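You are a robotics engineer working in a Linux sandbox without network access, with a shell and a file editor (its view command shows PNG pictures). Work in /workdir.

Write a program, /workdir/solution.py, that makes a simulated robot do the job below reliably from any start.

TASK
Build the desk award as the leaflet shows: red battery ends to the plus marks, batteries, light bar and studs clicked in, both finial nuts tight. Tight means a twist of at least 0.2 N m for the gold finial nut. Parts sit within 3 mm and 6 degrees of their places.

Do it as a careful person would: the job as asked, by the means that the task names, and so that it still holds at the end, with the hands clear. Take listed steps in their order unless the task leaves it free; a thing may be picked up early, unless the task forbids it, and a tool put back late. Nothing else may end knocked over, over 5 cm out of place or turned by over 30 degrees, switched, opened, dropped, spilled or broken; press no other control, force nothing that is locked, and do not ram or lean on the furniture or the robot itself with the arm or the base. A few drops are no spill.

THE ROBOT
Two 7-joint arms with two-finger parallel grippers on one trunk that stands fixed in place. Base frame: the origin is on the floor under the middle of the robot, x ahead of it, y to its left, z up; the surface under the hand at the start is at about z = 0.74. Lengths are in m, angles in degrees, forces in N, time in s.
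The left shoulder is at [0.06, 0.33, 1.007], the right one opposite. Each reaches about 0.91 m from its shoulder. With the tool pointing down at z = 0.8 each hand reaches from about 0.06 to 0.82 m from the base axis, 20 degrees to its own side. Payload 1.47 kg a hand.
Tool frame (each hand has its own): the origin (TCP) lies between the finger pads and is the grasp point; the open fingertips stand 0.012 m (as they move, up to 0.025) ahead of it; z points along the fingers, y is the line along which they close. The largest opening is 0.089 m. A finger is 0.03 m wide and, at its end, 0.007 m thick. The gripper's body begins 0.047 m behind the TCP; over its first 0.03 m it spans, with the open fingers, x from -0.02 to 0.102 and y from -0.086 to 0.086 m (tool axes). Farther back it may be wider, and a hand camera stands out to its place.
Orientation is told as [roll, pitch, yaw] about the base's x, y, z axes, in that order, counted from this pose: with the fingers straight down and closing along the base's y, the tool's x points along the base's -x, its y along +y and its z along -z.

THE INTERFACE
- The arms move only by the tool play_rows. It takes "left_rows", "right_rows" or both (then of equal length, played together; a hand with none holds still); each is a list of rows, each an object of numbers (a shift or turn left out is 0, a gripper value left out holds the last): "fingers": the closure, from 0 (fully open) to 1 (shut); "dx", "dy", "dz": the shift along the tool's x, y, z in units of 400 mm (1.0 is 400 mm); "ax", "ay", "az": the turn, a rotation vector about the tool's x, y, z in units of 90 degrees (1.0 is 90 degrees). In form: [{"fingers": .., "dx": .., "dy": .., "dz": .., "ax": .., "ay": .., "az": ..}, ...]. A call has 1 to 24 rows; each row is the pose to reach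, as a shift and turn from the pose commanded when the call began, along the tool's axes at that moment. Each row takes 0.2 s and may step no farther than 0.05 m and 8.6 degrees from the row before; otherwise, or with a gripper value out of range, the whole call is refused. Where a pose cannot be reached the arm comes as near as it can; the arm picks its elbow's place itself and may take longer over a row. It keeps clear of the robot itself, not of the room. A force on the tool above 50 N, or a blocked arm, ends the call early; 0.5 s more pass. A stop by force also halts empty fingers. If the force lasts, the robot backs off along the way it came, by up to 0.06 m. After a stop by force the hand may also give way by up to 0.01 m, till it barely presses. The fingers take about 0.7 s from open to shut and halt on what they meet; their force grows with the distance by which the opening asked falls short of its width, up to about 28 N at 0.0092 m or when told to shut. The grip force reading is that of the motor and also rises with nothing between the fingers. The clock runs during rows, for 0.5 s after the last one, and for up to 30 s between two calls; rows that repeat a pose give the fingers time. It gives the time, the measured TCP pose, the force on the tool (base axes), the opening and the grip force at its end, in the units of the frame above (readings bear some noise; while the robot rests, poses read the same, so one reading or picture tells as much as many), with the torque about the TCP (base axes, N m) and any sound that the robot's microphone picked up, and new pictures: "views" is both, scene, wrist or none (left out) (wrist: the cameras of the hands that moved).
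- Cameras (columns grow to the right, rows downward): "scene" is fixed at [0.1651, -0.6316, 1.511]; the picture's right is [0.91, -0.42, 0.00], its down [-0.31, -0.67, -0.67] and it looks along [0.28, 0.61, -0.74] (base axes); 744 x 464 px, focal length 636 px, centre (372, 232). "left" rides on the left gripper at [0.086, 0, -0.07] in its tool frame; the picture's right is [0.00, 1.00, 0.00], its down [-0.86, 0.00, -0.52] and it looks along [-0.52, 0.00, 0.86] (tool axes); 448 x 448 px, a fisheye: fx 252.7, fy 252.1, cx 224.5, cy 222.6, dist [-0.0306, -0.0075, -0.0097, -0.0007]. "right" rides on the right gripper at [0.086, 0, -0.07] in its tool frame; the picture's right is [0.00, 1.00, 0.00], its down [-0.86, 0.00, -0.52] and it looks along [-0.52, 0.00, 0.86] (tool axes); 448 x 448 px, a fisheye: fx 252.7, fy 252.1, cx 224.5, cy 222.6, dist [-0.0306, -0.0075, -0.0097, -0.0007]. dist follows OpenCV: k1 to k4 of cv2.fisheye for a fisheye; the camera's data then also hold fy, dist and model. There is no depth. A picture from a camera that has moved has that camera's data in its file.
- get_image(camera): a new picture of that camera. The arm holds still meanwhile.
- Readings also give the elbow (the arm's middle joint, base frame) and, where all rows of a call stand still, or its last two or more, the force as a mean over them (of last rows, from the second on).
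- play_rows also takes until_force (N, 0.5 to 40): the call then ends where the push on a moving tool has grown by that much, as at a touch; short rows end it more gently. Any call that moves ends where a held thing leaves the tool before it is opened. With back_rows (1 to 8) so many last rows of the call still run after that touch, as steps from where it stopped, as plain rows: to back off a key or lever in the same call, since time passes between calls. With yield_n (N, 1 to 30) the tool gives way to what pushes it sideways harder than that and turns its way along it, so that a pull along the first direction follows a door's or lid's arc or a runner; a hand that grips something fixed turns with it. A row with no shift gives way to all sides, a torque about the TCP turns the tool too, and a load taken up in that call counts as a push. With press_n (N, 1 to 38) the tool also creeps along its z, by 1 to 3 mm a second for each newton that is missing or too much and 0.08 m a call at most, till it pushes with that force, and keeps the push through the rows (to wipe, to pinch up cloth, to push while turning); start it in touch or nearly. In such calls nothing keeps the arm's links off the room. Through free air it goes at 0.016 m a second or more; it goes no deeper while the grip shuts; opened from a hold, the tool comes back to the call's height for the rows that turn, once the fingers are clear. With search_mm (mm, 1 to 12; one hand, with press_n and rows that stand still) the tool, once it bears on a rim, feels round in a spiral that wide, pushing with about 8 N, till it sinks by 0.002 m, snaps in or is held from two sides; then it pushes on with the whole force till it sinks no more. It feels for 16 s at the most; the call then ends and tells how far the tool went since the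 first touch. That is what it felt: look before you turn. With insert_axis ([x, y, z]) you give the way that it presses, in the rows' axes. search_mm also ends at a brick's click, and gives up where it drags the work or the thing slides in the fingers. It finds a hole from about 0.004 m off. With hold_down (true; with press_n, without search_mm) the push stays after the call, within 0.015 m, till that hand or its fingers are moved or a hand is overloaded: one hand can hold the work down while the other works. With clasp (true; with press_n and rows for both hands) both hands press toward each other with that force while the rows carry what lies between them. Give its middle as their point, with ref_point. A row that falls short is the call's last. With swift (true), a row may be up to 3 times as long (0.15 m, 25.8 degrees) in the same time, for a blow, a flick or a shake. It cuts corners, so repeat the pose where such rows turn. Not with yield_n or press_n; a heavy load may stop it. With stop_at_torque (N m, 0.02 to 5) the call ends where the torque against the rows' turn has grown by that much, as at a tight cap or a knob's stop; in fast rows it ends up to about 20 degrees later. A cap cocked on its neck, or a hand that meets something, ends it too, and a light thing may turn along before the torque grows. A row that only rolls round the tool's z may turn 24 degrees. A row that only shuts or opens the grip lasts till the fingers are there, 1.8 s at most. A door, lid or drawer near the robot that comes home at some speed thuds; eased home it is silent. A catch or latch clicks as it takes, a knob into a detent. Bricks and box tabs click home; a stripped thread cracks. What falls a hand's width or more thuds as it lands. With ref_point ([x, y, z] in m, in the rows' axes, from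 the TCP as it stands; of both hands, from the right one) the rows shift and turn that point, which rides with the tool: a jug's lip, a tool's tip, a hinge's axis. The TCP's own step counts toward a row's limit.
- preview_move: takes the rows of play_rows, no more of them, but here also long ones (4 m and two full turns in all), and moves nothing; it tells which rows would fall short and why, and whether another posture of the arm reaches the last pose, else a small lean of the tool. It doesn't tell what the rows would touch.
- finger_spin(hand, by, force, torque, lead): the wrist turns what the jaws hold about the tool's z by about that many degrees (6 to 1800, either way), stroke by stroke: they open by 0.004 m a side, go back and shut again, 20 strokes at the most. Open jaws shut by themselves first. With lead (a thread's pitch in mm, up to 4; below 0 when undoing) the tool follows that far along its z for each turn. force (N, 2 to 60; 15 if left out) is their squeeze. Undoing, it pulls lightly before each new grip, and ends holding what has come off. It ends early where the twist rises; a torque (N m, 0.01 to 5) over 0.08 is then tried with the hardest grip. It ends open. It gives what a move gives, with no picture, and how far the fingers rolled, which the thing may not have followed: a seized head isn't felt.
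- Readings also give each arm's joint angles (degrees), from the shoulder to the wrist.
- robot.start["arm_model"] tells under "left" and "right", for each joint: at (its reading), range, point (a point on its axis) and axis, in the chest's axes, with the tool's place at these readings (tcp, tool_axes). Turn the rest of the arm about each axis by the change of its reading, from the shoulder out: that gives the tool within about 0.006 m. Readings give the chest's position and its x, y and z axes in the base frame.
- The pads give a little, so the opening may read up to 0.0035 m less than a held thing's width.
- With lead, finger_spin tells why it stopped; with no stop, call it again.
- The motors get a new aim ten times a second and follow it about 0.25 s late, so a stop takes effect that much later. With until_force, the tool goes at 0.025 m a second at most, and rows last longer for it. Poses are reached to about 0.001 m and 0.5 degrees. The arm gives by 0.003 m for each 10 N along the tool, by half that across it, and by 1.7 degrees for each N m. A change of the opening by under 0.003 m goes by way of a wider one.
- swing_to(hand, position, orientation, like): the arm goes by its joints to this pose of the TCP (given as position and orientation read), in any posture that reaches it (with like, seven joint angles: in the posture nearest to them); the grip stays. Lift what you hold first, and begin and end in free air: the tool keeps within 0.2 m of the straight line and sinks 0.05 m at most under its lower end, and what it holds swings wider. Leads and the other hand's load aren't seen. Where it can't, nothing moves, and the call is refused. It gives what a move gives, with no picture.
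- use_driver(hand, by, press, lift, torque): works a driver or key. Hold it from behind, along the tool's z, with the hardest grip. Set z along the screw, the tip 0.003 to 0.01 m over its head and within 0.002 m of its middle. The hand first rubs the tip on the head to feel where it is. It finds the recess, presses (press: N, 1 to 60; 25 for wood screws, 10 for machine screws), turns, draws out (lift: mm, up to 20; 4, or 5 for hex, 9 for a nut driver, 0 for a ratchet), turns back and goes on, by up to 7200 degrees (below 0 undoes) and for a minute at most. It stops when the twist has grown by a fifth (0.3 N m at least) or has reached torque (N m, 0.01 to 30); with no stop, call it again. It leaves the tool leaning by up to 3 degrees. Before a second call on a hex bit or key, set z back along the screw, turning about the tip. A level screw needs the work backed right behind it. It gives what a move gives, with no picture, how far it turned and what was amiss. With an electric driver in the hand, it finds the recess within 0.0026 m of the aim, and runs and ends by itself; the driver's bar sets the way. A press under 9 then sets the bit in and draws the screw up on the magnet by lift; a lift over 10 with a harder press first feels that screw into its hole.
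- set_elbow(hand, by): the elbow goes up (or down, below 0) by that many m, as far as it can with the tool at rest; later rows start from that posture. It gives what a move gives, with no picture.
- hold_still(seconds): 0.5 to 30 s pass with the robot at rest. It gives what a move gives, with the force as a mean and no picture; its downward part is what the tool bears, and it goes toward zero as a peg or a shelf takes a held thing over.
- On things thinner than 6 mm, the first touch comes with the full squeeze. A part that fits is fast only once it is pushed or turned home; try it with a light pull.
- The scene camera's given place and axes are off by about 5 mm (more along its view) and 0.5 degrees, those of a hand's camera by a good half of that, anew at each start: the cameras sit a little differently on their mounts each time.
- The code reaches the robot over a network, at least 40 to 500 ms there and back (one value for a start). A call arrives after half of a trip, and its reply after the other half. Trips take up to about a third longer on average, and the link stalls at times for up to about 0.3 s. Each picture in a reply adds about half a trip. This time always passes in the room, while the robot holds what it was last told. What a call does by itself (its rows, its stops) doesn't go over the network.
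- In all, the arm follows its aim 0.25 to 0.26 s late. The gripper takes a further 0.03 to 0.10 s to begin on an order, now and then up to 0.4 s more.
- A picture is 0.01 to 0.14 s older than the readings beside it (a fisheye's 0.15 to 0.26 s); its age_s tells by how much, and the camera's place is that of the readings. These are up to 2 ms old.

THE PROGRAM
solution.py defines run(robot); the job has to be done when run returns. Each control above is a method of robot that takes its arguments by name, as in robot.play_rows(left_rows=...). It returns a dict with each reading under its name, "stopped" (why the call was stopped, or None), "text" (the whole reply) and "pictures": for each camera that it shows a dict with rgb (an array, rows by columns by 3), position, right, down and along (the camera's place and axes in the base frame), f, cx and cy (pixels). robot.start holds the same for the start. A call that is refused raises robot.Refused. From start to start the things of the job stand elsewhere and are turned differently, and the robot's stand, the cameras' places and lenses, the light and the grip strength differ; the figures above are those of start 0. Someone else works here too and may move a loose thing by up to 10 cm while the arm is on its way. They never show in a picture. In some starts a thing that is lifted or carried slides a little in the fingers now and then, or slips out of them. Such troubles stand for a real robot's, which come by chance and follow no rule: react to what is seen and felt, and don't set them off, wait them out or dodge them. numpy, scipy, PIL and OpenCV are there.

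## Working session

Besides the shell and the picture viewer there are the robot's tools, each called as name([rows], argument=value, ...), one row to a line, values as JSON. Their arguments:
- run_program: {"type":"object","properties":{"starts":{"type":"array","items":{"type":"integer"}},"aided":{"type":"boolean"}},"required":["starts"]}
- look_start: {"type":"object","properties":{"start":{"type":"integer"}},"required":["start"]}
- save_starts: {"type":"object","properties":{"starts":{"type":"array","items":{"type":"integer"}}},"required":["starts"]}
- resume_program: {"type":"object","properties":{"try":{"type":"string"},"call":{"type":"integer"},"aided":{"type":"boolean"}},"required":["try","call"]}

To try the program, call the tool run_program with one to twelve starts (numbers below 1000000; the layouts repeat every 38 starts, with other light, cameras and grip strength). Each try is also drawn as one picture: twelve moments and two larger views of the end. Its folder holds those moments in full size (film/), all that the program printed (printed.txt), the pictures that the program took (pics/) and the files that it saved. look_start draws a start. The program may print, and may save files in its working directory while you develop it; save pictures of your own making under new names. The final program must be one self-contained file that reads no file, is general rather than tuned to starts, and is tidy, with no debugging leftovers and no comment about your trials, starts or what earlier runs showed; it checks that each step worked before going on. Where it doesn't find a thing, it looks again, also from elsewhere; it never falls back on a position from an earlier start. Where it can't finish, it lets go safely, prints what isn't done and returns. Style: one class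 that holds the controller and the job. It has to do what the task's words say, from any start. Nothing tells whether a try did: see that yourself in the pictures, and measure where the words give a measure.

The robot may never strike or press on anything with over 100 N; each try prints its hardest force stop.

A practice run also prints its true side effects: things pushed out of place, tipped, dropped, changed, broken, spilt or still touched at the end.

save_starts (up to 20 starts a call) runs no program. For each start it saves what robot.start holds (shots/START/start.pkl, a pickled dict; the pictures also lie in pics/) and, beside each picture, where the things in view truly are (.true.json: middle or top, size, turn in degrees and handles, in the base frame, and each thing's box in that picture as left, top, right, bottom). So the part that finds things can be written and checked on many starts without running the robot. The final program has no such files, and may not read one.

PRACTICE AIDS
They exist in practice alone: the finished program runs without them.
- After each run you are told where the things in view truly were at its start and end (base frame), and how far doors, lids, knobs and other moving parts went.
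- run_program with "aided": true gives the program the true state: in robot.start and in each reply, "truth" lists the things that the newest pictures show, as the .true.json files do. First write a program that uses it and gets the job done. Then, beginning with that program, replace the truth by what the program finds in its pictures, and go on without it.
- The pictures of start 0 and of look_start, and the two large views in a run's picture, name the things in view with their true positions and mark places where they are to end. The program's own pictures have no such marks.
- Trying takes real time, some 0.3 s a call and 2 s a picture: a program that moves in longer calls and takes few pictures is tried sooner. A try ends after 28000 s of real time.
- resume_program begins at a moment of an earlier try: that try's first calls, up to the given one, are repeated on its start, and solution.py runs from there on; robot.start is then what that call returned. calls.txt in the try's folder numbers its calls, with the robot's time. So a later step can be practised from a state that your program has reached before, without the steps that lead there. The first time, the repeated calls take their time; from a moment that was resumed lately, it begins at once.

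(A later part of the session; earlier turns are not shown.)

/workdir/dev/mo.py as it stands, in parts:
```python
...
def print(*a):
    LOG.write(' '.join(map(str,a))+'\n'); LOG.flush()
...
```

```bash
cd /workdir; hostname; d=$(ls -d runs/* | tail -1); echo $d; sed 's/ T \[[^]]*\]//; s/ J3,7.*//; s/(the readings are from after the stop); the commanded pose is now the measured one//' $d/log.txt | cut -c1-230
```

```text
runs/007_start31
vm 2 /workdir/runs/007_start31
   >> 2 set_elbow  {'right hand out of reach, approached as far as the arm can': 'row 1'}
* 2 elbow r t 4.0 p 438.6 -147.3 1025.2 [0.0, 0.0, 0.0] F [0.7, 0.4, 1.3] w 0.0886 0.0
* 7 grip r t 11.1 p 376.0 -219.1 777.5 [-0.2, 0.0, -47.9] F [0.6, -0.9, -0.7] w 0.0139 21.1
seat [0.3994     0.0309     0.79142334]
* 14  r t 21.6 p 399.5 31.0 811.8 [0.2, 0.2, -89.6] F [0.0, -0.2, -0.3] w 0.0139 20.5
   >> 15 play_rows stopped in row 6 (right hand): the force on the tool changed by as much as was asked; the commanded pose now lies on the row's line, as far along as the tool got {'stopped in row 6 (right hand)': "the force on t
* 15 down5 r t 23.6 p 399.2 29.9 794.2 [0.2, 0.2, -89.6] F [-0.3, 1.3, -5.2] w 0.0139 20.8
   >> 16 play_rows  {'heard': 'snap'}
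* 16 press10 {} r t 25.4 p 399.4 30.3 790.9 [0.2, 0.1, -89.6] F [-4.9, -5.0, 9.2] w 0.0139 21.3
* 17 press20 {} r t 27.1 p 399.6 30.6 789.5 [0.3, 0.3, -89.6] F [-7.4, -7.9, 19.8] w 0.0139 20.9
* 18 grip r t 29.4 p 399.5 30.4 789.7 [0.2, 0.2, -89.6] F [0.1, 0.1, 0.2] w 0.0188 0.0
* 19  r t 30.8 p 399.2 30.1 839.0 [0.2, 0.2, -89.6] F [0.0, -0.9, -0.1] w 0.0188 0.1
   >> 26 play_rows stopped in row 2 (right hand): the force on the tool passed its limit at 60 N  {'stopped in row 2 (right hand)': 'the force on the tool passed its limit at 60 N (the readings are from after the stop); the comman
* 28 grip r t 42.4 p 516.5 -304.4 779.7 [0.9, -0.8, -100.4] F [-0.3, 0.0, 0.2] w 0.014 20.9
seat [0.39716065 0.0879     0.79130598]
* 33  r t 50.1 p 397.2 87.7 811.7 [6.3, -0.3, -89.9] F [0.4, 0.1, -0.8] w 0.014 20.7
   >> 34 play_rows stopped in row 4 (right hand): the force on the tool changed by as much as was asked; the commanded pose now lies on the row's line, as far along as the tool got {'stopped in row 4 (right hand)': "the force on t
* 34 down5 r t 51.6 p 397.3 88.0 804.1 [6.3, -0.3, -89.9] F [0.9, -1.0, 0.7] w 0.014 20.8
* 35 press10 {} r t 53.4 p 398.5 89.2 803.7 [6.5, 0.3, -89.8] F [-1.7, -1.6, 10.1] w 0.014 20.9
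* 36 press20 {} r t 55.2 p 398.8 89.9 799.7 [6.8, 0.5, -90.3] F [-3.1, -4.0, 18.5] w 0.014 21.0
* 37 grip r t 57.4 p 398.6 89.8 799.9 [6.8, 0.5, -90.3] F [-0.2, 0.7, 0.8] w 0.0192 0.2
* 38  r t 58.9 p 397.6 88.6 838.6 [6.6, 0.1, -90.3] F [-1.0, -0.3, 0.2] w 0.0192 0.1
* 47 grip r t 72.9 p 357.5 -316.7 777.7 [-0.1, 0.1, -105.4] F [-0.6, -0.3, -0.8] w 0.0139 20.9
seat [ 0.39716065 -0.0261      0.79130598]
* 54  r t 83.7 p 397.1 -26.2 810.9 [5.9, -0.1, -90.0] F [-1.0, 0.0, -1.2] w 0.0139 20.6
   >> 55 play_rows stopped in row 6 (right hand): the force on the tool changed by as much as was asked; the commanded pose now lies on the row's line, as far along as the tool got {'stopped in row 6 (right hand)': "the force on t
* 55 down5 r t 85.6 p 397.4 -26.9 795.4 [5.8, -0.1, -90.0] F [-0.6, -0.2, -1.2] w 0.0139 20.8
   >> 56 play_rows  {'heard': 'snap'}
* 56 press10 {} r t 87.3 p 397.6 -26.7 791.3 [5.9, -0.2, -90.0] F [-3.9, -2.1, 9.0] w 0.0139 20.7
* 57 press20 {} r t 89.1 p 398.1 -26.1 789.1 [5.9, 0.0, -90.0] F [-7.9, -6.8, 21.0] w 0.0139 21.0
* 58 grip r t 91.3 p 398.0 -26.2 789.4 [5.8, -0.1, -90.0] F [-0.1, 0.6, -0.5] w 0.0184 0.1
* 59  r t 92.7 p 396.9 -26.2 839.3 [6.1, 0.1, -90.0] F [-0.3, -0.2, -0.8] w 0.0184 0.0
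* 69 grip l t 107.2 p 269.3 279.7 777.6 [-0.1, 0.1, 90.3] F [-1.1, 1.1, 3.5] w 0.056 20.5
seat [0.3994     0.0309     0.80208782]
* 76  l t 118.1 p 399.8 31.1 816.8 [0.1, -0.2, 89.8] F [0.2, -0.1, -1.0] w 0.056 20.7
   >> 77 play_rows stopped in row 5 (left hand): the force on the tool changed by as much as was asked; the commanded pose now lies on the row's line, as far along as the tool got {'stopped in row 5 (left hand)': "the force on the
* 77 down5 l t 119.8 p 399.9 31.3 807.9 [-0.1, -0.6, 89.7] F [1.0, -0.5, 0.9] w 0.056 20.5
* 78 press10 {} l t 121.6 p 400.4 31.2 807.7 [-0.1, -0.3, 89.6] F [-0.4, 1.4, 7.7] w 0.056 21.1
* 79 grip l t 123.8 p 400.4 31.2 807.7 [-0.2, -0.2, 89.6] F [0.8, 0.3, 0.4] w 0.0664 0.1
* 80  l t 125.2 p 399.4 31.9 864.5 [-0.2, -0.2, 89.6] F [-0.1, 0.2, -0.2] w 0.0664 0.0
* 90 grip r t 141.0 p 358.1 -130.3 781.5 [0.0, 0.5, 179.6] F [-0.5, -1.8, 3.3] w 0.024 21.0
seat [0.3994     0.0309     0.82038102]
* 95  r t 148.7 p 399.6 31.1 835.5 [0.3, -0.1, -179.9] F [0.5, -0.2, -0.5] w 0.024 21.0
   >> 96 play_rows stopped in row 5 (right hand): the force on the tool changed by as much as was asked; the commanded pose now lies on the row's line, as far along as the tool got {'heard': 'snap', 'stopped in row 5 (right hand)'
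* 96 down5 r t 150.4 p 399.8 30.8 826.6 [-0.2, 0.2, -179.9] F [1.2, -0.2, -0.3] w 0.024 20.7
   >> 97 play_rows  {'heard': 'snap'}
* 97 press10 {} r t 152.1 p 400.0 31.5 823.5 [0.1, 0.1, -179.9] F [-3.3, -2.9, 10.5] w 0.024 20.4
* 98 press20 {} r t 153.9 p 400.1 31.7 823.5 [0.3, 0.1, -179.9] F [-3.7, -6.8, 18.9] w 0.024 21.0
* 99 grip r t 155.7 p 400.0 31.6 823.5 [0.3, 0.0, -179.9] F [-0.4, 0.9, -0.1] w 0.0318 0.1
* 109 grip r t 168.6 p 318.6 -217.8 776.6 [0.2, -0.3, 179.7] F [0.2, -0.5, 0.3] w 0.0239 20.8
seat [0.3994     0.0809     0.81588102]
* 116  r t 178.0 p 399.2 81.2 831.3 [-0.1, 0.1, 180.0] F [-0.4, -0.7, 0.2] w 0.0239 20.6
   >> 117 play_rows stopped in row 6 (right hand): the force on the tool changed by as much as was asked; the commanded pose now lies on the row's line, as far along as the tool got {'heard': 'snap', 'stopped in row 6 (right hand)
* 117 down5 r t 179.8 p 399.6 81.0 818.9 [-0.1, 0.2, -180.0] F [0.0, 0.8, 0.7] w 0.0239 20.8
* 118 press10 {} r t 181.6 p 399.8 81.3 818.8 [0.0, 0.2, -180.0] F [-2.8, -4.0, 9.5] w 0.0239 20.8
* 119 press20 {} r t 183.4 p 400.6 81.3 816.0 [-0.1, 0.3, -179.9] F [-5.8, -6.2, 18.1] w 0.0236 20.9
* 120 grip r t 185.6 p 400.4 81.1 816.0 [-0.1, 0.1, 180.0] F [-0.3, 1.2, 0.0] w 0.0315 0.1
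* 129 grip r t 198.5 p 533.3 -370.1 766.7 [0.2, 0.4, -90.0] F [0.1, 1.5, -0.7] w 0.0242 20.7
seat [ 0.3994     -0.0191      0.81588102]
* 135  r t 207.6 p 401.3 -18.8 830.6 [0.1, 0.0, 179.9] F [-0.6, 0.5, 0.0] w 0.0242 20.9
   >> 136 play_rows stopped in row 5 (right hand): the force on the tool changed by as much as was asked; the commanded pose now lies on the row's line, as far along as the tool got {'stopped in row 5 (right hand)': "the force on 
* 136 down5 r t 209.2 p 401.9 -19.2 823.6 [0.1, 0.0, 179.9] F [-0.2, -0.2, -0.1] w 0.0242 21.0
   >> 137 play_rows stopped in row 6 (right hand): it sank and bears again, or is held from two sides; the commanded pose is now the measured one {'the right tool went since the first touch': [-0.0036, -0.0006, -0.0072], 'heard': 
* 137 press20 {'search_mm': 4} r t 214.2 p 398.8 -19.4 816.0 [0.2, 0.5, 179.6] F [0.7, -1.0, 0.3] w 0.0242 20.9
* 138 grip r t 215.6 p 398.7 -19.4 816.0 [0.2, 0.5, 179.6] F [-0.1, 0.5, -0.6] w 0.0322 0.1
* 146 grip l t 229.4 p 551.1 189.6 780.7 [0.3, -0.1, 178.1] F [0.3, -0.5, 0.9] w 0.0149 20.6
* 149  l t 239.2 p 455.1 9.1 865.5 [-0.2, 0.0, 90.2] F [-0.2, 0.8, 0.0] w 0.0149 20.7
seat [0.4564     0.0089     0.80593958]
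* 154  l t 243.8 p 456.9 8.5 831.3 [-0.1, 0.0, 90.1] F [0.2, 0.0, -0.4] w 0.0149 20.9
   >> 155 play_rows stopped in row 7 (left hand): the force on the tool changed by as much as was asked; the commanded pose now lies on the row's line, as far along as the tool got {'stopped in row 7 (left hand)': "the force on th
* 155 down5 l t 246.0 p 457.4 8.3 813.9 [-0.5, 0.1, 90.6] F [0.1, 0.8, 2.9] w 0.0149 20.6
* 157 press10 {} l t 247.9 p 458.7 6.3 812.5 [-0.9, 0.8, 90.5] F [-1.5, -0.7, 9.2] w 0.0149 20.4
* 158 press20 {} l t 249.6 p 460.3 4.8 811.4 [-1.4, 1.0, 90.3] F [-2.1, -0.6, 19.1] w 0.0151 21.2
* 159 grip l t 251.5 p 460.3 4.8 811.5 [-1.4, 1.0, 90.3] F [0.3, -0.5, 0.5] w 0.022 0.0bash: hostname: command not found
```

```bash
cd /workdir; ls; ls dev runs tmp; wc -l dev/*.py solution.py
```

```text
dev
pics
runs
shots
solution.py
start0
tmp
dev:
cam.py
fit0.py
fitbase.py
mo.py
pv.py
vz.py

runs:
002_start1
004_start0
005_start12
005_start14
005_start31
006_start31
007_start31

tmp:
a.png
allt.pkl
b.png
basefit.pkl
tr.py
   45 dev/cam.py
   39 dev/fit0.py
   67 dev/fitbase.py
   86 dev/mo.py
   17 dev/pv.py
   10 dev/vz.py
  120 solution.py
  384 total
```

```bash
cd /workdir; cat solution.py
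```

```text
import time, math, os, numpy as np
from scipy.spatial.transform import Rotation as Rot
R0=np.diag([-1.,1,-1])
CAMP=np.array([0.086,0,-0.07])
SH={'left':np.array([.06,.33,1.007]),'right':np.array([.06,-.33,1.007])}
def rpy(r=0,p=0,y=0): return Rot.from_euler('xyz',[r,p,y],degrees=True).as_matrix()@R0
def rv(v): return Rot.from_rotvec(v,degrees=True).as_matrix()
def split(R):
    z=-R[:,2]; ax=np.cross([0,0,1],z); n=np.linalg.norm(ax)
    t=ax/n*math.degrees(math.atan2(n,z[2])) if n>1e-9 else np.zeros(3)
    Y=rv(-t)@R@R0
    return t,math.degrees(math.atan2(Y[1,0],Y[0,0]))
def join(t,y): return rv(t)@rv([0,0,y])@R0
def az(h,p): return math.degrees(math.atan2(p[1]-SH[h][1],p[0]-SH[h][0]))
def tip(w): return .012+math.sqrt(.055**2-(.035465-(.089-w)/2)**2)-.042039
LOG=open('log.txt','w')
def print(*a):
    LOG.write(' '.join(map(str,a))+'\n'); LOG.flush()
class M:
    def __init__(s,robot):
        s.robot=robot; s.last=robot.start; s.n=0; s.t0=time.time()
    def pose(s,h):
        return np.array(s.last[h+'_position']),rpy(*s.last[h+'_orientation'])
    def call(s,name,**k):
        s.n+=1
        r=getattr(s.robot,name)(**k)
        if 'left_position' in r: s.last=r
        extra={k_:v for k_,v in r.items() if not k_.startswith(('left_','right_','chest','left j','right j')) and k_ not in ('text','t','truth','pictures','stopped','taken','stops so far')}
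        if extra or r['stopped']: print('   >>',s.n,name,r['stopped'] or '',extra)
        return r
    def rel(s,h):
        j=s.last[h+'_joint angles'][6]
        p,R=s.pose(h); g=split(R)[1]-az(h,p); a=j+180 if h=='left' else 180-j
        return a+(g-a+180)%360-180
    def show(s,h,tag=''):
        p1,R1=s.pose(h); r=s.last
        print('*',s.n,tag,h[0],'t',r['t'],'p %.1f %.1f %.1f'%tuple(p1*1000),r[h+'_orientation'],'F',r[h+'_wrist_force'],'T',r[h+'_wrist_torque'],'w',r[h+'_grip_width'],r[h+'_finger_force'],'J3,7',r[h+'_joint angles'][2::4])
    def rows(s,h,poses,f=None,**k):
        p0,Ra=s.pose(h); rows=[]
        for p,R in poses:
            a=Ra.T@(p-p0)/.4; b=Rot.from_matrix(Ra.T@R).as_rotvec(degrees=True)/90
            row={k_:float(v) for k_,v in zip(['dx','dy','dz','ax','ay','az'],[*a,*b])}
            if f is not None: row['fingers']=f
            rows.append(row)
        return s.call('play_rows',**{h+'_rows':rows},**k)
    def move(s,h,p,R=None,f=None,step=0.045,hold=0,views=None,**k):
        p0,Ra=s.pose(h); p=np.array(p,float)
        if R is None: R=Ra
        t0,y0=split(Ra); t1,y1=split(R)
        want=s.rel(h)+(y1-y0)-(az(h,p)-az(h,p0))
        y1+=want%360-want
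        if abs(y1-y0)>300 and abs((y1-y0+180)%360-180)<3 and np.linalg.norm(p-p0)<.15: y1=y0+(y1-y0+180)%360-180
        n=max(1,math.ceil(np.linalg.norm(p-p0)/step),math.ceil((abs(y1-y0)+np.linalg.norm(t1-t0))/8.))
        poses=[(p0+(p-p0)*u,join(t0+(t1-t0)*u,y0+(y1-y0)*u)) for u in np.arange(1,n+1)/n]
        poses+=[poses[-1]]*hold
        for i in range(0,len(poses),21):
            r=s.rows(h,poses[i:i+21],f,**k,**({'views':views} if views and i+21>=len(poses) else {}))
            if r['stopped']: break
        return r
    def view(s,h,target,dist,pitch=0,yaw=0,roll=0):
        R=rpy(roll,pitch,yaw)
        al=R@np.array([-.5176,0,.8556])
        p=np.array(target)-al*dist-R@CAMP
        return s.move(h,p,R,hold=4,views='wrist')
    def grip(s,h,w=None,**k):
        f=1.0 if w is None else float(np.clip(1-w/0.0888,0,1))
        r=s.rows(h,[s.pose(h)]*3,f,**k); s.show(h,'grip'); return r
    def fine(s,h,p,R=None,**k):
        p=np.array(p,float)
        if R is None: R=s.pose(h)[1]
        for i in range(4):
            s.move(h,p,R,hold=2,**k)
            if np.abs(p-s.pose(h)[0]).max()<.0004: break
    def down(s,h,d,force,step=.004):
        p,R=s.pose(h); s.move(h,p-[0,0,d],R,step=step,until_force=force); s.show(h,'down%g'%force)
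    def press(s,h,n,rows=6,**k):
        R=s.pose(h)[1]
        s.rows(h,[s.pose(h)]*rows,press_n=n,insert_axis=[float(v) for v in R.T@[0,0,-1]],**k); s.show(h,'press%g %s'%(n,k))
    def up(s,h,z,**k):
        p,R=s.pose(h); s.move(h,[p[0],p[1],z],R,**k)
    def take(s,h,xy,tipz,yaw,w,op,up=.97):
        R=rpy(0,0,yaw)
        s.up(h,max(up,s.pose(h)[0][2])); s.move(h,[*xy,up],R,f=1-op/.0888)
        s.move(h,[*xy,tipz+tip(w)+.03],R,hold=2,views='wrist')
        s.fine(h,[*xy,tipz+tip(w)],R); s.grip(h,views='wrist'); p,Rm=s.pose(h); s.up(h,up,hold=2,views='wrist')
        return p-[*xy,tipz+tip(w)]
import socket
def run(robot):
    m=M(robot); print(socket.gethostname(),os.cpu_count(),os.getcwd())
    B=np.array([0.4254,0.0309,0.779]); h='right'
    m.move('left',[0.3,0.55,1.05],rpy(0,0,90))
    m.call('set_elbow',hand='right',by=.2); m.show(h,'elbow')
    for (x,y,th),k in zip([(.376,-.219,-48),(.514,-.301,-100),(.357,-.316,-105)],(0,1,-1)):
        m.take(h,(x,y),.7525,th,.014,.03)
        t=np.array([0,-6.,0]) if k else np.zeros(3); R=join(t,-90)
        seat=B+[-.026,.057*k,-.009]-R[:,2]*(tip(.014)-.0035)
        m.move(h,[*seat[:2],.97],R); m.fine(h,seat+[0,0,.02],R); m.call('get_image',camera=h); print('seat',seat); m.show(h)
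        m.down(h,.026,5); m.press(h,10); m.press(h,20); m.grip(h,.019,views='wrist'); m.up(h,.85,hold=2,views='wrist'); m.show(h); m.up(h,.97)
    m.move(h,[.3,-.4,1.0],rpy(0,0,-90)); h='left'
    m.take(h,(.27,.28),.7555,90,.056,.08)
    seat=B+[-.026,0,.0015+tip(.056)]
    m.move(h,[*seat[:2],.97],rpy(0,0,90)); m.fine(h,seat+[0,0,.015]); m.call('get_image',camera=h); print('seat',seat); m.show(h)
    m.down(h,.02,5); m.press(h,10); m.grip(h,.066); m.up(h,.87,hold=2,views='wrist'); m.show(h); m.up(h,.97)
    m.move(h,[.3,.5,1.0],rpy(0,0,90)); h='right'
    for (x,y,z,th),k in zip([(.357,-.131,.749,-180),(.318,-.218,.749,-180),(.534,-.37,.74,-90)],(0,1,-1)):
        m.take(h,(x,y),z+.002 if k else z+.0065,th,.024,.04)
        seat=B+[-.026,.05*k,.010+(.002 if k else .0065)+tip(.024)]
        m.move(h,[*seat[:2],.97],rpy(0,0,180)); m.fine(h,seat+[.002*(k<0),0,.015]); m.call('get_image',camera=h); print('seat',seat); m.show(h)
        m.down(h,.02,5)
        if k<0: m.press(h,20,search_mm=4)
        else: m.press(h,10); m.press(h,20)
        m.grip(h,.032); m.up(h,.86,hold=2,views='wrist'); m.up(h,.97)
    m.move(h,[.3,-.4,1.0],rpy(0,0,-90)); h='left'
    th=178.5
    m.take(h,(.529+.022,.190-.0006),.756,th,.015,.035)
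    seat=B+[.031,-.022,.002+tip(.015)]
    m.move(h,[*seat[:2],.97],rpy(0,0,90)); m.move(h,seat+[0,0,.06],until_force=5);m.show(h); m.fine(h,seat+[0,0,.025]); m.call('get_image',camera=h); print('seat',seat); m.show(h)
    m.down(h,.03,5); m.call('get_image',camera='scene'); m.press(h,10); m.press(h,20); m.grip(h,.022); m.up(h,.86,hold=2,views='wrist'); m.up(h,.97)
    m.view(h,B,.22,0,20)
    m.move(h,[.3,.5,1.0],rpy(0,0,90))
```

```bash
cd /workdir; cat dev/cam.py dev/vz.py dev/fit0.py dev/fitbase.py dev/pv.py; ls runs/004_start0 runs/004_start0/pics runs/007_start31 | head -150; cat runs/007_start31/calls.txt | tail -30
```

```text
import json, numpy as np, cv2
class Cam:
    def __init__(s,d,rgb=None):
        s.p=np.array(d['position'],float)
        R=np.array([d['right'],d['down'],d['along']],float)
        u,_,vt=np.linalg.svd(R); s.R=u@vt
        s.f=d['f']; s.fy=d.get('fy',d['f']); s.cx=d['cx']; s.cy=d['cy']
        s.k=np.array(d['dist']) if 'dist' in d else None
        s.rgb=rgb if rgb is not None else d.get('rgb')
    @staticmethod
    def load(path):
        return Cam(json.load(open(path[:-4]+'.json')),cv2.imread(path)[...,::-1].copy())
    def proj(s,P):
        q=(np.asarray(P,float)-s.p)@s.R.T
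        if s.k is None:
            return np.stack([s.cx+s.f*q[...,0]/q[...,2],s.cy+s.fy*q[...,1]/q[...,2]],-1)
        r=np.hypot(q[...,0],q[...,1])+1e-12
        t=np.arctan2(r,q[...,2]); t2=t*t
        d=t*(1+t2*(s.k[0]+t2*(s.k[1]+t2*(s.k[2]+t2*s.k[3]))))
        return np.stack([s.cx+s.f*d*q[...,0]/r,s.cy+s.fy*d*q[...,1]/r],-1)
    def ray(s,uv):
        uv=np.asarray(uv,float)
        x=(uv[...,0]-s.cx)/s.f; y=(uv[...,1]-s.cy)/s.fy
        if s.k is None:
            v=np.stack([x,y,np.ones_like(x)],-1)
        else:
            d=np.hypot(x,y)+1e-12; t=d.copy()
            for _ in range(8):
                t2=t*t; t=d/(1+t2*(s.k[0]+t2*(s.k[1]+t2*(s.k[2]+t2*s.k[3]))))
            v=np.stack([np.sin(t)*x/d,np.sin(t)*y/d,np.cos(t)],-1)
        v=v@s.R
        return v/np.linalg.norm(v,axis=-1,keepdims=True)
    def hit(s,uv,z):
        v=s.ray(uv); return s.p+v*((z-s.p[2])/v[...,2])[...,None]
    def plane(s,o,ex,ey,w,h,res):
        u,v=np.meshgrid(np.arange(w)*res,np.arange(h)*res)
        P=np.array(o)+u[...,None]*np.array(ex)+v[...,None]*np.array(ey)
        m=s.proj(P).astype(np.float32)
        return cv2.remap(s.rgb,m[...,0],m[...,1],cv2.INTER_CUBIC)
def tri(cams,uvs):
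    A=np.zeros((3,3));b=np.zeros(3)
    for c,uv in zip(cams,uvs):
        v=c.ray(uv);M=np.eye(3)-np.outer(v,v);A+=M;b+=M@c.p
    return np.linalg.solve(A,b)
def save(p,rgb): cv2.imwrite(p,np.ascontiguousarray(rgb[...,::-1]))
from cam import *
def ortho(c,cx,cy,z,hx,hy,res,grid=0.01):
    W,H=int(2*hy/res),int(2*hx/res)
    im=c.plane([cx+hx,cy+hy,z],[0,-1,0],[-1,0,0],W,H,res).copy()
    if grid:
        for k in range(-int(hy/grid),int(hy/grid)+1):
            for j in range(-int(hx/grid),int(hx/grid)+1):
                cv2.circle(im,(int(round((hy-k*grid)/res)),int(round((hx-j*grid)/res))),2 if (k%5==0 and j%5==0) else 1,(0,255,255) if (k or j) else (255,0,0),-1)
    return im
def gam(im,g=0.7): return (255*(im/255.)**g).astype(np.uint8)
from vz import *
import glob, pickle
from scipy.spatial.transform import Rotation as Rot
from scipy.optimize import least_squares
from scipy.ndimage import map_coordinates
def segs(a,b,n,trim=.08):
    a=np.array(a,float);b=np.array(b,float);u=np.linspace(trim,1-trim,n)[:,None]
    return a+(b-a)*u,np.tile((b-a)/np.linalg.norm(b-a),(n,1))
def rect(cx,cy,z,hx,hy,nx,ny):
    c=[(cx-hx,cy-hy,z),(cx+hx,cy-hy,z),(cx+hx,cy+hy,z),(cx-hx,cy+hy,z)]
    return [segs(c[i],c[(i+1)%4],nx if i%2==0 else ny,.15 if (nx if i%2==0 else ny)<6 else .05) for i in range(4)]
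def adj(c,e):
    d=Cam.__new__(Cam); d.__dict__=dict(c.__dict__)
    d.p=c.p+c.R.T@e[:3]; d.R=Rot.from_rotvec(e[3:]).as_matrix()@c.R
    return d
def feat(rgb):
    f=cv2.GaussianBlur(rgb.astype(np.float32),(0,0),0.7)
    return f
def search(c,P,T,rng):
    if not hasattr(c,'F'): c.F=feat(c.rgb)
    uv=c.proj(P); t=c.proj(P+T*1e-4)-uv; t/=np.linalg.norm(t,axis=1,keepdims=True)+1e-12
    n=np.stack([-t[:,1],t[:,0]],1)
    s=np.arange(-rng-1.5,rng+1.51,.5)
    acc=0
    for o in (-1.5,0,1.5):
        q=(uv[:,None]+n[:,None]*s[None,:,None]+t[:,None]*o).astype(np.float32)
        acc=acc+cv2.remap(c.F,q[...,0],q[...,1],cv2.INTER_CUBIC)
    acc/=3
    g=np.linalg.norm(acc[:,2:]-acc[:,:-2],axis=-1); s=s[1:-1]
    pk=(g[:,1:-1]>=g[:,:-2])&(g[:,1:-1]>g[:,2:])
    sc=g[:,1:-1]*pk*np.exp(-.5*(s[1:-1]/(rng*.7))**2)
    i=sc.argmax(1)+1; r=np.arange(len(i))
    a,b,d=g[r,i-1],g[r,i],g[r,i+1]
    off=s[i]+.5*np.clip(.5*(a-d)/(a-2*b+d-1e-9),-1,1)
    w=np.clip(b*(sc.max(1)>0)/25,0,1)**1.0*(b>6)
    w*=(uv[:,0]>5)&(uv[:,0]<443)&(uv[:,1]>5)&(uv[:,1]<360)&(np.hypot(uv[:,0]-224,uv[:,1]-224)<235)
    return uv+n*off[:,None],n,w
def fingers_mask(uv):
    return (uv[:,1]>255)&((uv[:,0]<150)|(uv[:,0]>300))
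from fit0 import *
G=dict(x0=0.002,y0=0.,top=.781,hx=.06,hy=.115,wx=-.026,whx=.024,why=.1,floor=.764,sx=.031,shx=.008,shy=.0555,sd=.006,ky=.075,kh=.014,kd=.005,lx=-.0085,lhx=.006,lhy=.085,rr=.003,rtop=.912,kx=.031,ry=.075,rx=.031)
keys=list(G)
def model(g,cp):
    E=[];t=g['top']
    E+=rect(0,0,t,g['hx'],g['hy'],10,20)
    def pocket(cx,cy,hx,hy,d,nx,ny):
        rim=rect(cx,cy,t,hx,hy,nx,ny); fl=rect(cx,cy,t-d,hx,hy,nx,ny)
        # wall i visible if the camera is on its inner side
        vis=[cp[1]-(cy-hy),(cx+hx)-cp[0],(cy+hy)-cp[1],cp[0]-(cx-hx)]
        for i in range(4):
            sep=vis[i]/(cp[2]-t)*d
            E.append(rim[i]+(sep>.0015,)); E.append(fl[i]+(sep>.0015,))
    pocket(g['wx'],0,g['whx'],g['why'],t-g['floor'],5,16)
    pocket(g['sx'],0,g['shx'],g['shy'],g['sd'],3,12)
    for s in (1,-1): pocket(g['kx'],s*g['ky'],g['kh'],g['kh'],g['kd'],4,4)
    lab=rect(g['lx'],0,g['floor']+.0005,g['lhx'],g['lhy'],3,12)
    ok=(cp[0]-(g['wx']+g['whx']))/(cp[2]-t)*(t-g['floor'])<.001
    E+=[l+(ok,) for l in lab]
    for s in (1,-1):
        c=np.array([g['rx'],s*g['ry'],0]); d=(c-cp)*[1,1,0]; d/=np.linalg.norm(d); n=np.array([-d[1],d[0],0])
        for k in (1,-1): E.append(segs(c+k*n*g['rr']+[0,0,t+.02],c+k*n*g['rr']+[0,0,g['rtop']],14))
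        E.append((np.array([c+d*g['rr']+[0,0,g['rtop']]]*3),np.array([n]*3),True))
    P=np.vstack([e[0] for e in E]);T=np.vstack([e[1] for e in E]);V=np.concatenate([np.full(len(e[0]),e[2] if len(e)>2 else True) for e in E])
    return P,T,V
views=[];org={12:(.473,.08),14:(.423,.08),31:(.423,.03)}
k=0
for st in org:
    for h in ('right','left'):
        for f in sorted(glob.glob(f'../runs/005_start{st}/pics/*_{h}.png'))[1:9]:
            views.append((k,np.array([*org[st],0]),Cam.load(f)))
        k+=1
for n in ('003','005','006','007','009','010','011'): views+=[(4,np.array([.423,.03,0]),Cam.load(f'../runs/006_start31/pics/{n}_right.png'))]*3
for v in views: v[2].F=feat(v[2].rgb)
x=np.concatenate([[G[k] for k in keys],np.zeros(36)])
def un(x): return dict(zip(keys,x)),x[len(keys):].reshape(6,6)
for rng in (7,6,5,4,3,2,2,2,1.5,1.5,1.5):
    g,e=un(x); ms=[]
    for k,o,c in views:
        o=o+[g['x0'],g['y0'],0]; d=adj(c,e[k]); P,T,V=model(g,d.p-o)
        q,n,w=search(d,P+o,T,rng); w=w*V*~fingers_mask(q); ms.append((q,n,w))
    x0=x.copy()
    def res(x):
        g,e=un(x); r=[]
        for (k,o,c),(q,n,w) in zip(views,ms):
            o=o+[g['x0'],g['y0'],0]; d=adj(c,e[k]); P,T,V=model(g,d.p-o)
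            r.append(((d.proj(P+o)-q)*n).sum(1))
        return np.concatenate(r)
    r=res(x); w=np.concatenate([m[2] for m in ms])
    J=np.stack([(res(x+np.eye(len(x))[i]*1e-5)-r)/1e-5 for i in range(len(x))],1)
    dx=np.zeros(len(x))
    for it in range(6):
        rr=r+J@dx; ww=w/(1+(rr/(rng*.25))**2)
        dx=-np.linalg.solve((J.T*ww)@J+np.eye(len(x))*1e4*(np.arange(len(x))<len(keys))*(1e5 if rng>3.5 else 1)+np.eye(len(x)),(J.T*ww)@r)
    x=x+dx
    print(rng,np.median(np.abs(rr[w>.3])),(w>.3).sum())
g,e=un(x)
print({k:float(round(v*1000,2)) for k,v in g.items()})
print(np.round(e[:,:3]*1000,2),np.round(np.degrees(e[:,3:]),2))
pickle.dump((g,e),open('../tmp/basefit.pkl','wb'))
out=[]
for i in (48,51,54,66):
    k,o,c=views[i]; o=o+[g['x0'],g['y0'],0]; d=adj(c,e[k]); P,T,V=model(g,d.p-o)
    im=cv2.resize(gam(c.rgb[90:360,20:430]),None,fx=2,fy=2,interpolation=cv2.INTER_CUBIC)
    for p in d.proj(P+o)[V]: cv2.circle(im,(int((p[0]-20+.5)*2),int((p[1]-90+.5)*2)),1,(0,255,0),-1)
    out.append(im)
save('../tmp/a.png',np.vstack([np.hstack(out[:2]),np.hstack(out[2:])]))
s=open('fitbase.py').read()
exec(s[:s.index('x=np.concatenate')])
g,e=pickle.load(open('../tmp/basefit.pkl','rb'))
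g.update(sd=.006,kd=.005,rtop=.915)
for i,(k,o,c) in enumerate(views):
    if i>=48 and (i-48)%3: continue
    if i<32 and i%8 not in (0,3,5,6): continue
    o=o+[g['x0'],g['y0'],0]; x=np.zeros(3)
    d=adj(c,e[k]); P,T,V=model(g,d.p-o)
    for rng in (6,4,3,2,2):
        q,n,w=search(d,P+o+x,T,rng); w=w*V*~fingers_mask(q)
        f=lambda x:((d.proj(P+o+x)-q)*n).sum(1)
        r=f(x);J=np.stack([(f(x+np.eye(3)[j]*1e-5)-r)/1e-5 for j in range(3)],1);dx=np.zeros(3)
        for it in range(5):
            rr=r+J@dx; ww=w/(1+(rr/(rng*.25))**2); dx=-np.linalg.solve((J.T*ww)@J,(J.T*ww)@r)
        x+=dx
    print(i,k,np.round(x*1000,1),round(np.median(np.abs(rr[w>.3])),2),end=' | ' if i%2==0 and i<48 else '\n')
runs/004_start0:
calls.txt
film
film.png
pics
printed.txt
solution.py

runs/004_start0/pics:
000_left.json
000_left.png
000_right.json
000_right.png
000_scene.json
000_scene.png
005_right.json
005_right.png
008_right.json
008_right.png
012_right.json
012_right.png
015_right.json
015_right.png
019_right.json
019_right.png
023_right.json
023_right.png
026_right.json
026_right.png
030_right.json
030_right.png
034_right.json
034_right.png
037_right.json
037_right.png
041_right.json
041_right.png
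045_right.json
045_right.png
050_right.json
050_right.png
054_right.json
054_right.png
057_right.json
057_right.png
062_right.json
062_right.png
066_right.json
066_right.png
070_right.json
070_right.png
073_right.json
073_right.png
079_left.json
079_left.png
082_left.json
082_left.png
086_left.json
086_left.png
089_left.json
089_left.png
093_left.json
093_left.png

runs/007_start31:
calls.txt
film
film.png
log.txt
pics
printed.txt
solution.py
134 207.6 s play_rows
135 207.7 s get_image
136 209.2 s play_rows
137 214.2 s play_rows
138 215.6 s play_rows
139 216.8 s play_rows
140 218.0 s play_rows
141 221.1 s play_rows
142 221.9 s play_rows
143 224.9 s play_rows
144 226.7 s play_rows
145 227.9 s play_rows
146 229.4 s play_rows
147 231.4 s play_rows
148 234.4 s play_rows
149 239.2 s play_rows
150 240.3 s play_rows
151 241.5 s play_rows
152 242.7 s play_rows
153 243.8 s play_rows
154 243.9 s get_image
155 246.0 s play_rows
156 246.1 s get_image
157 247.9 s play_rows
158 249.6 s play_rows
159 251.5 s play_rows
160 252.8 s play_rows
161 254.0 s play_rows
162 257.2 s play_rows
163 260.3 s play_rows
```

View /workdir/start0/pics/000_scene.png

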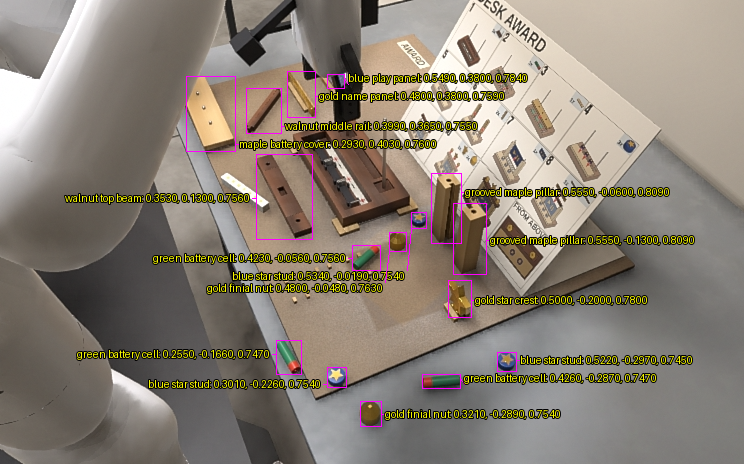

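```bash
cd /workdir; python -c "
import cv2,glob,numpy as np
fs=sorted(glob.glob('runs/004_start0/pics/0[0-9][0-9]_[lr]*.png'))[2:]
ims=[cv2.putText(cv2.imread(f)[::-1,::-1].copy(),f[-13:-4],(5,15),0,.5,(0,255,255)) for f in fs]
print(len(ims))
for k in range(2):
    a=ims[12*k:12*k+12]
    cv2.imwrite(f'tmp/m{k}.png',np.vstack([np.hstack(a[i:i+4]) for i in (0,4,8)]))
"
```

```text
24
```

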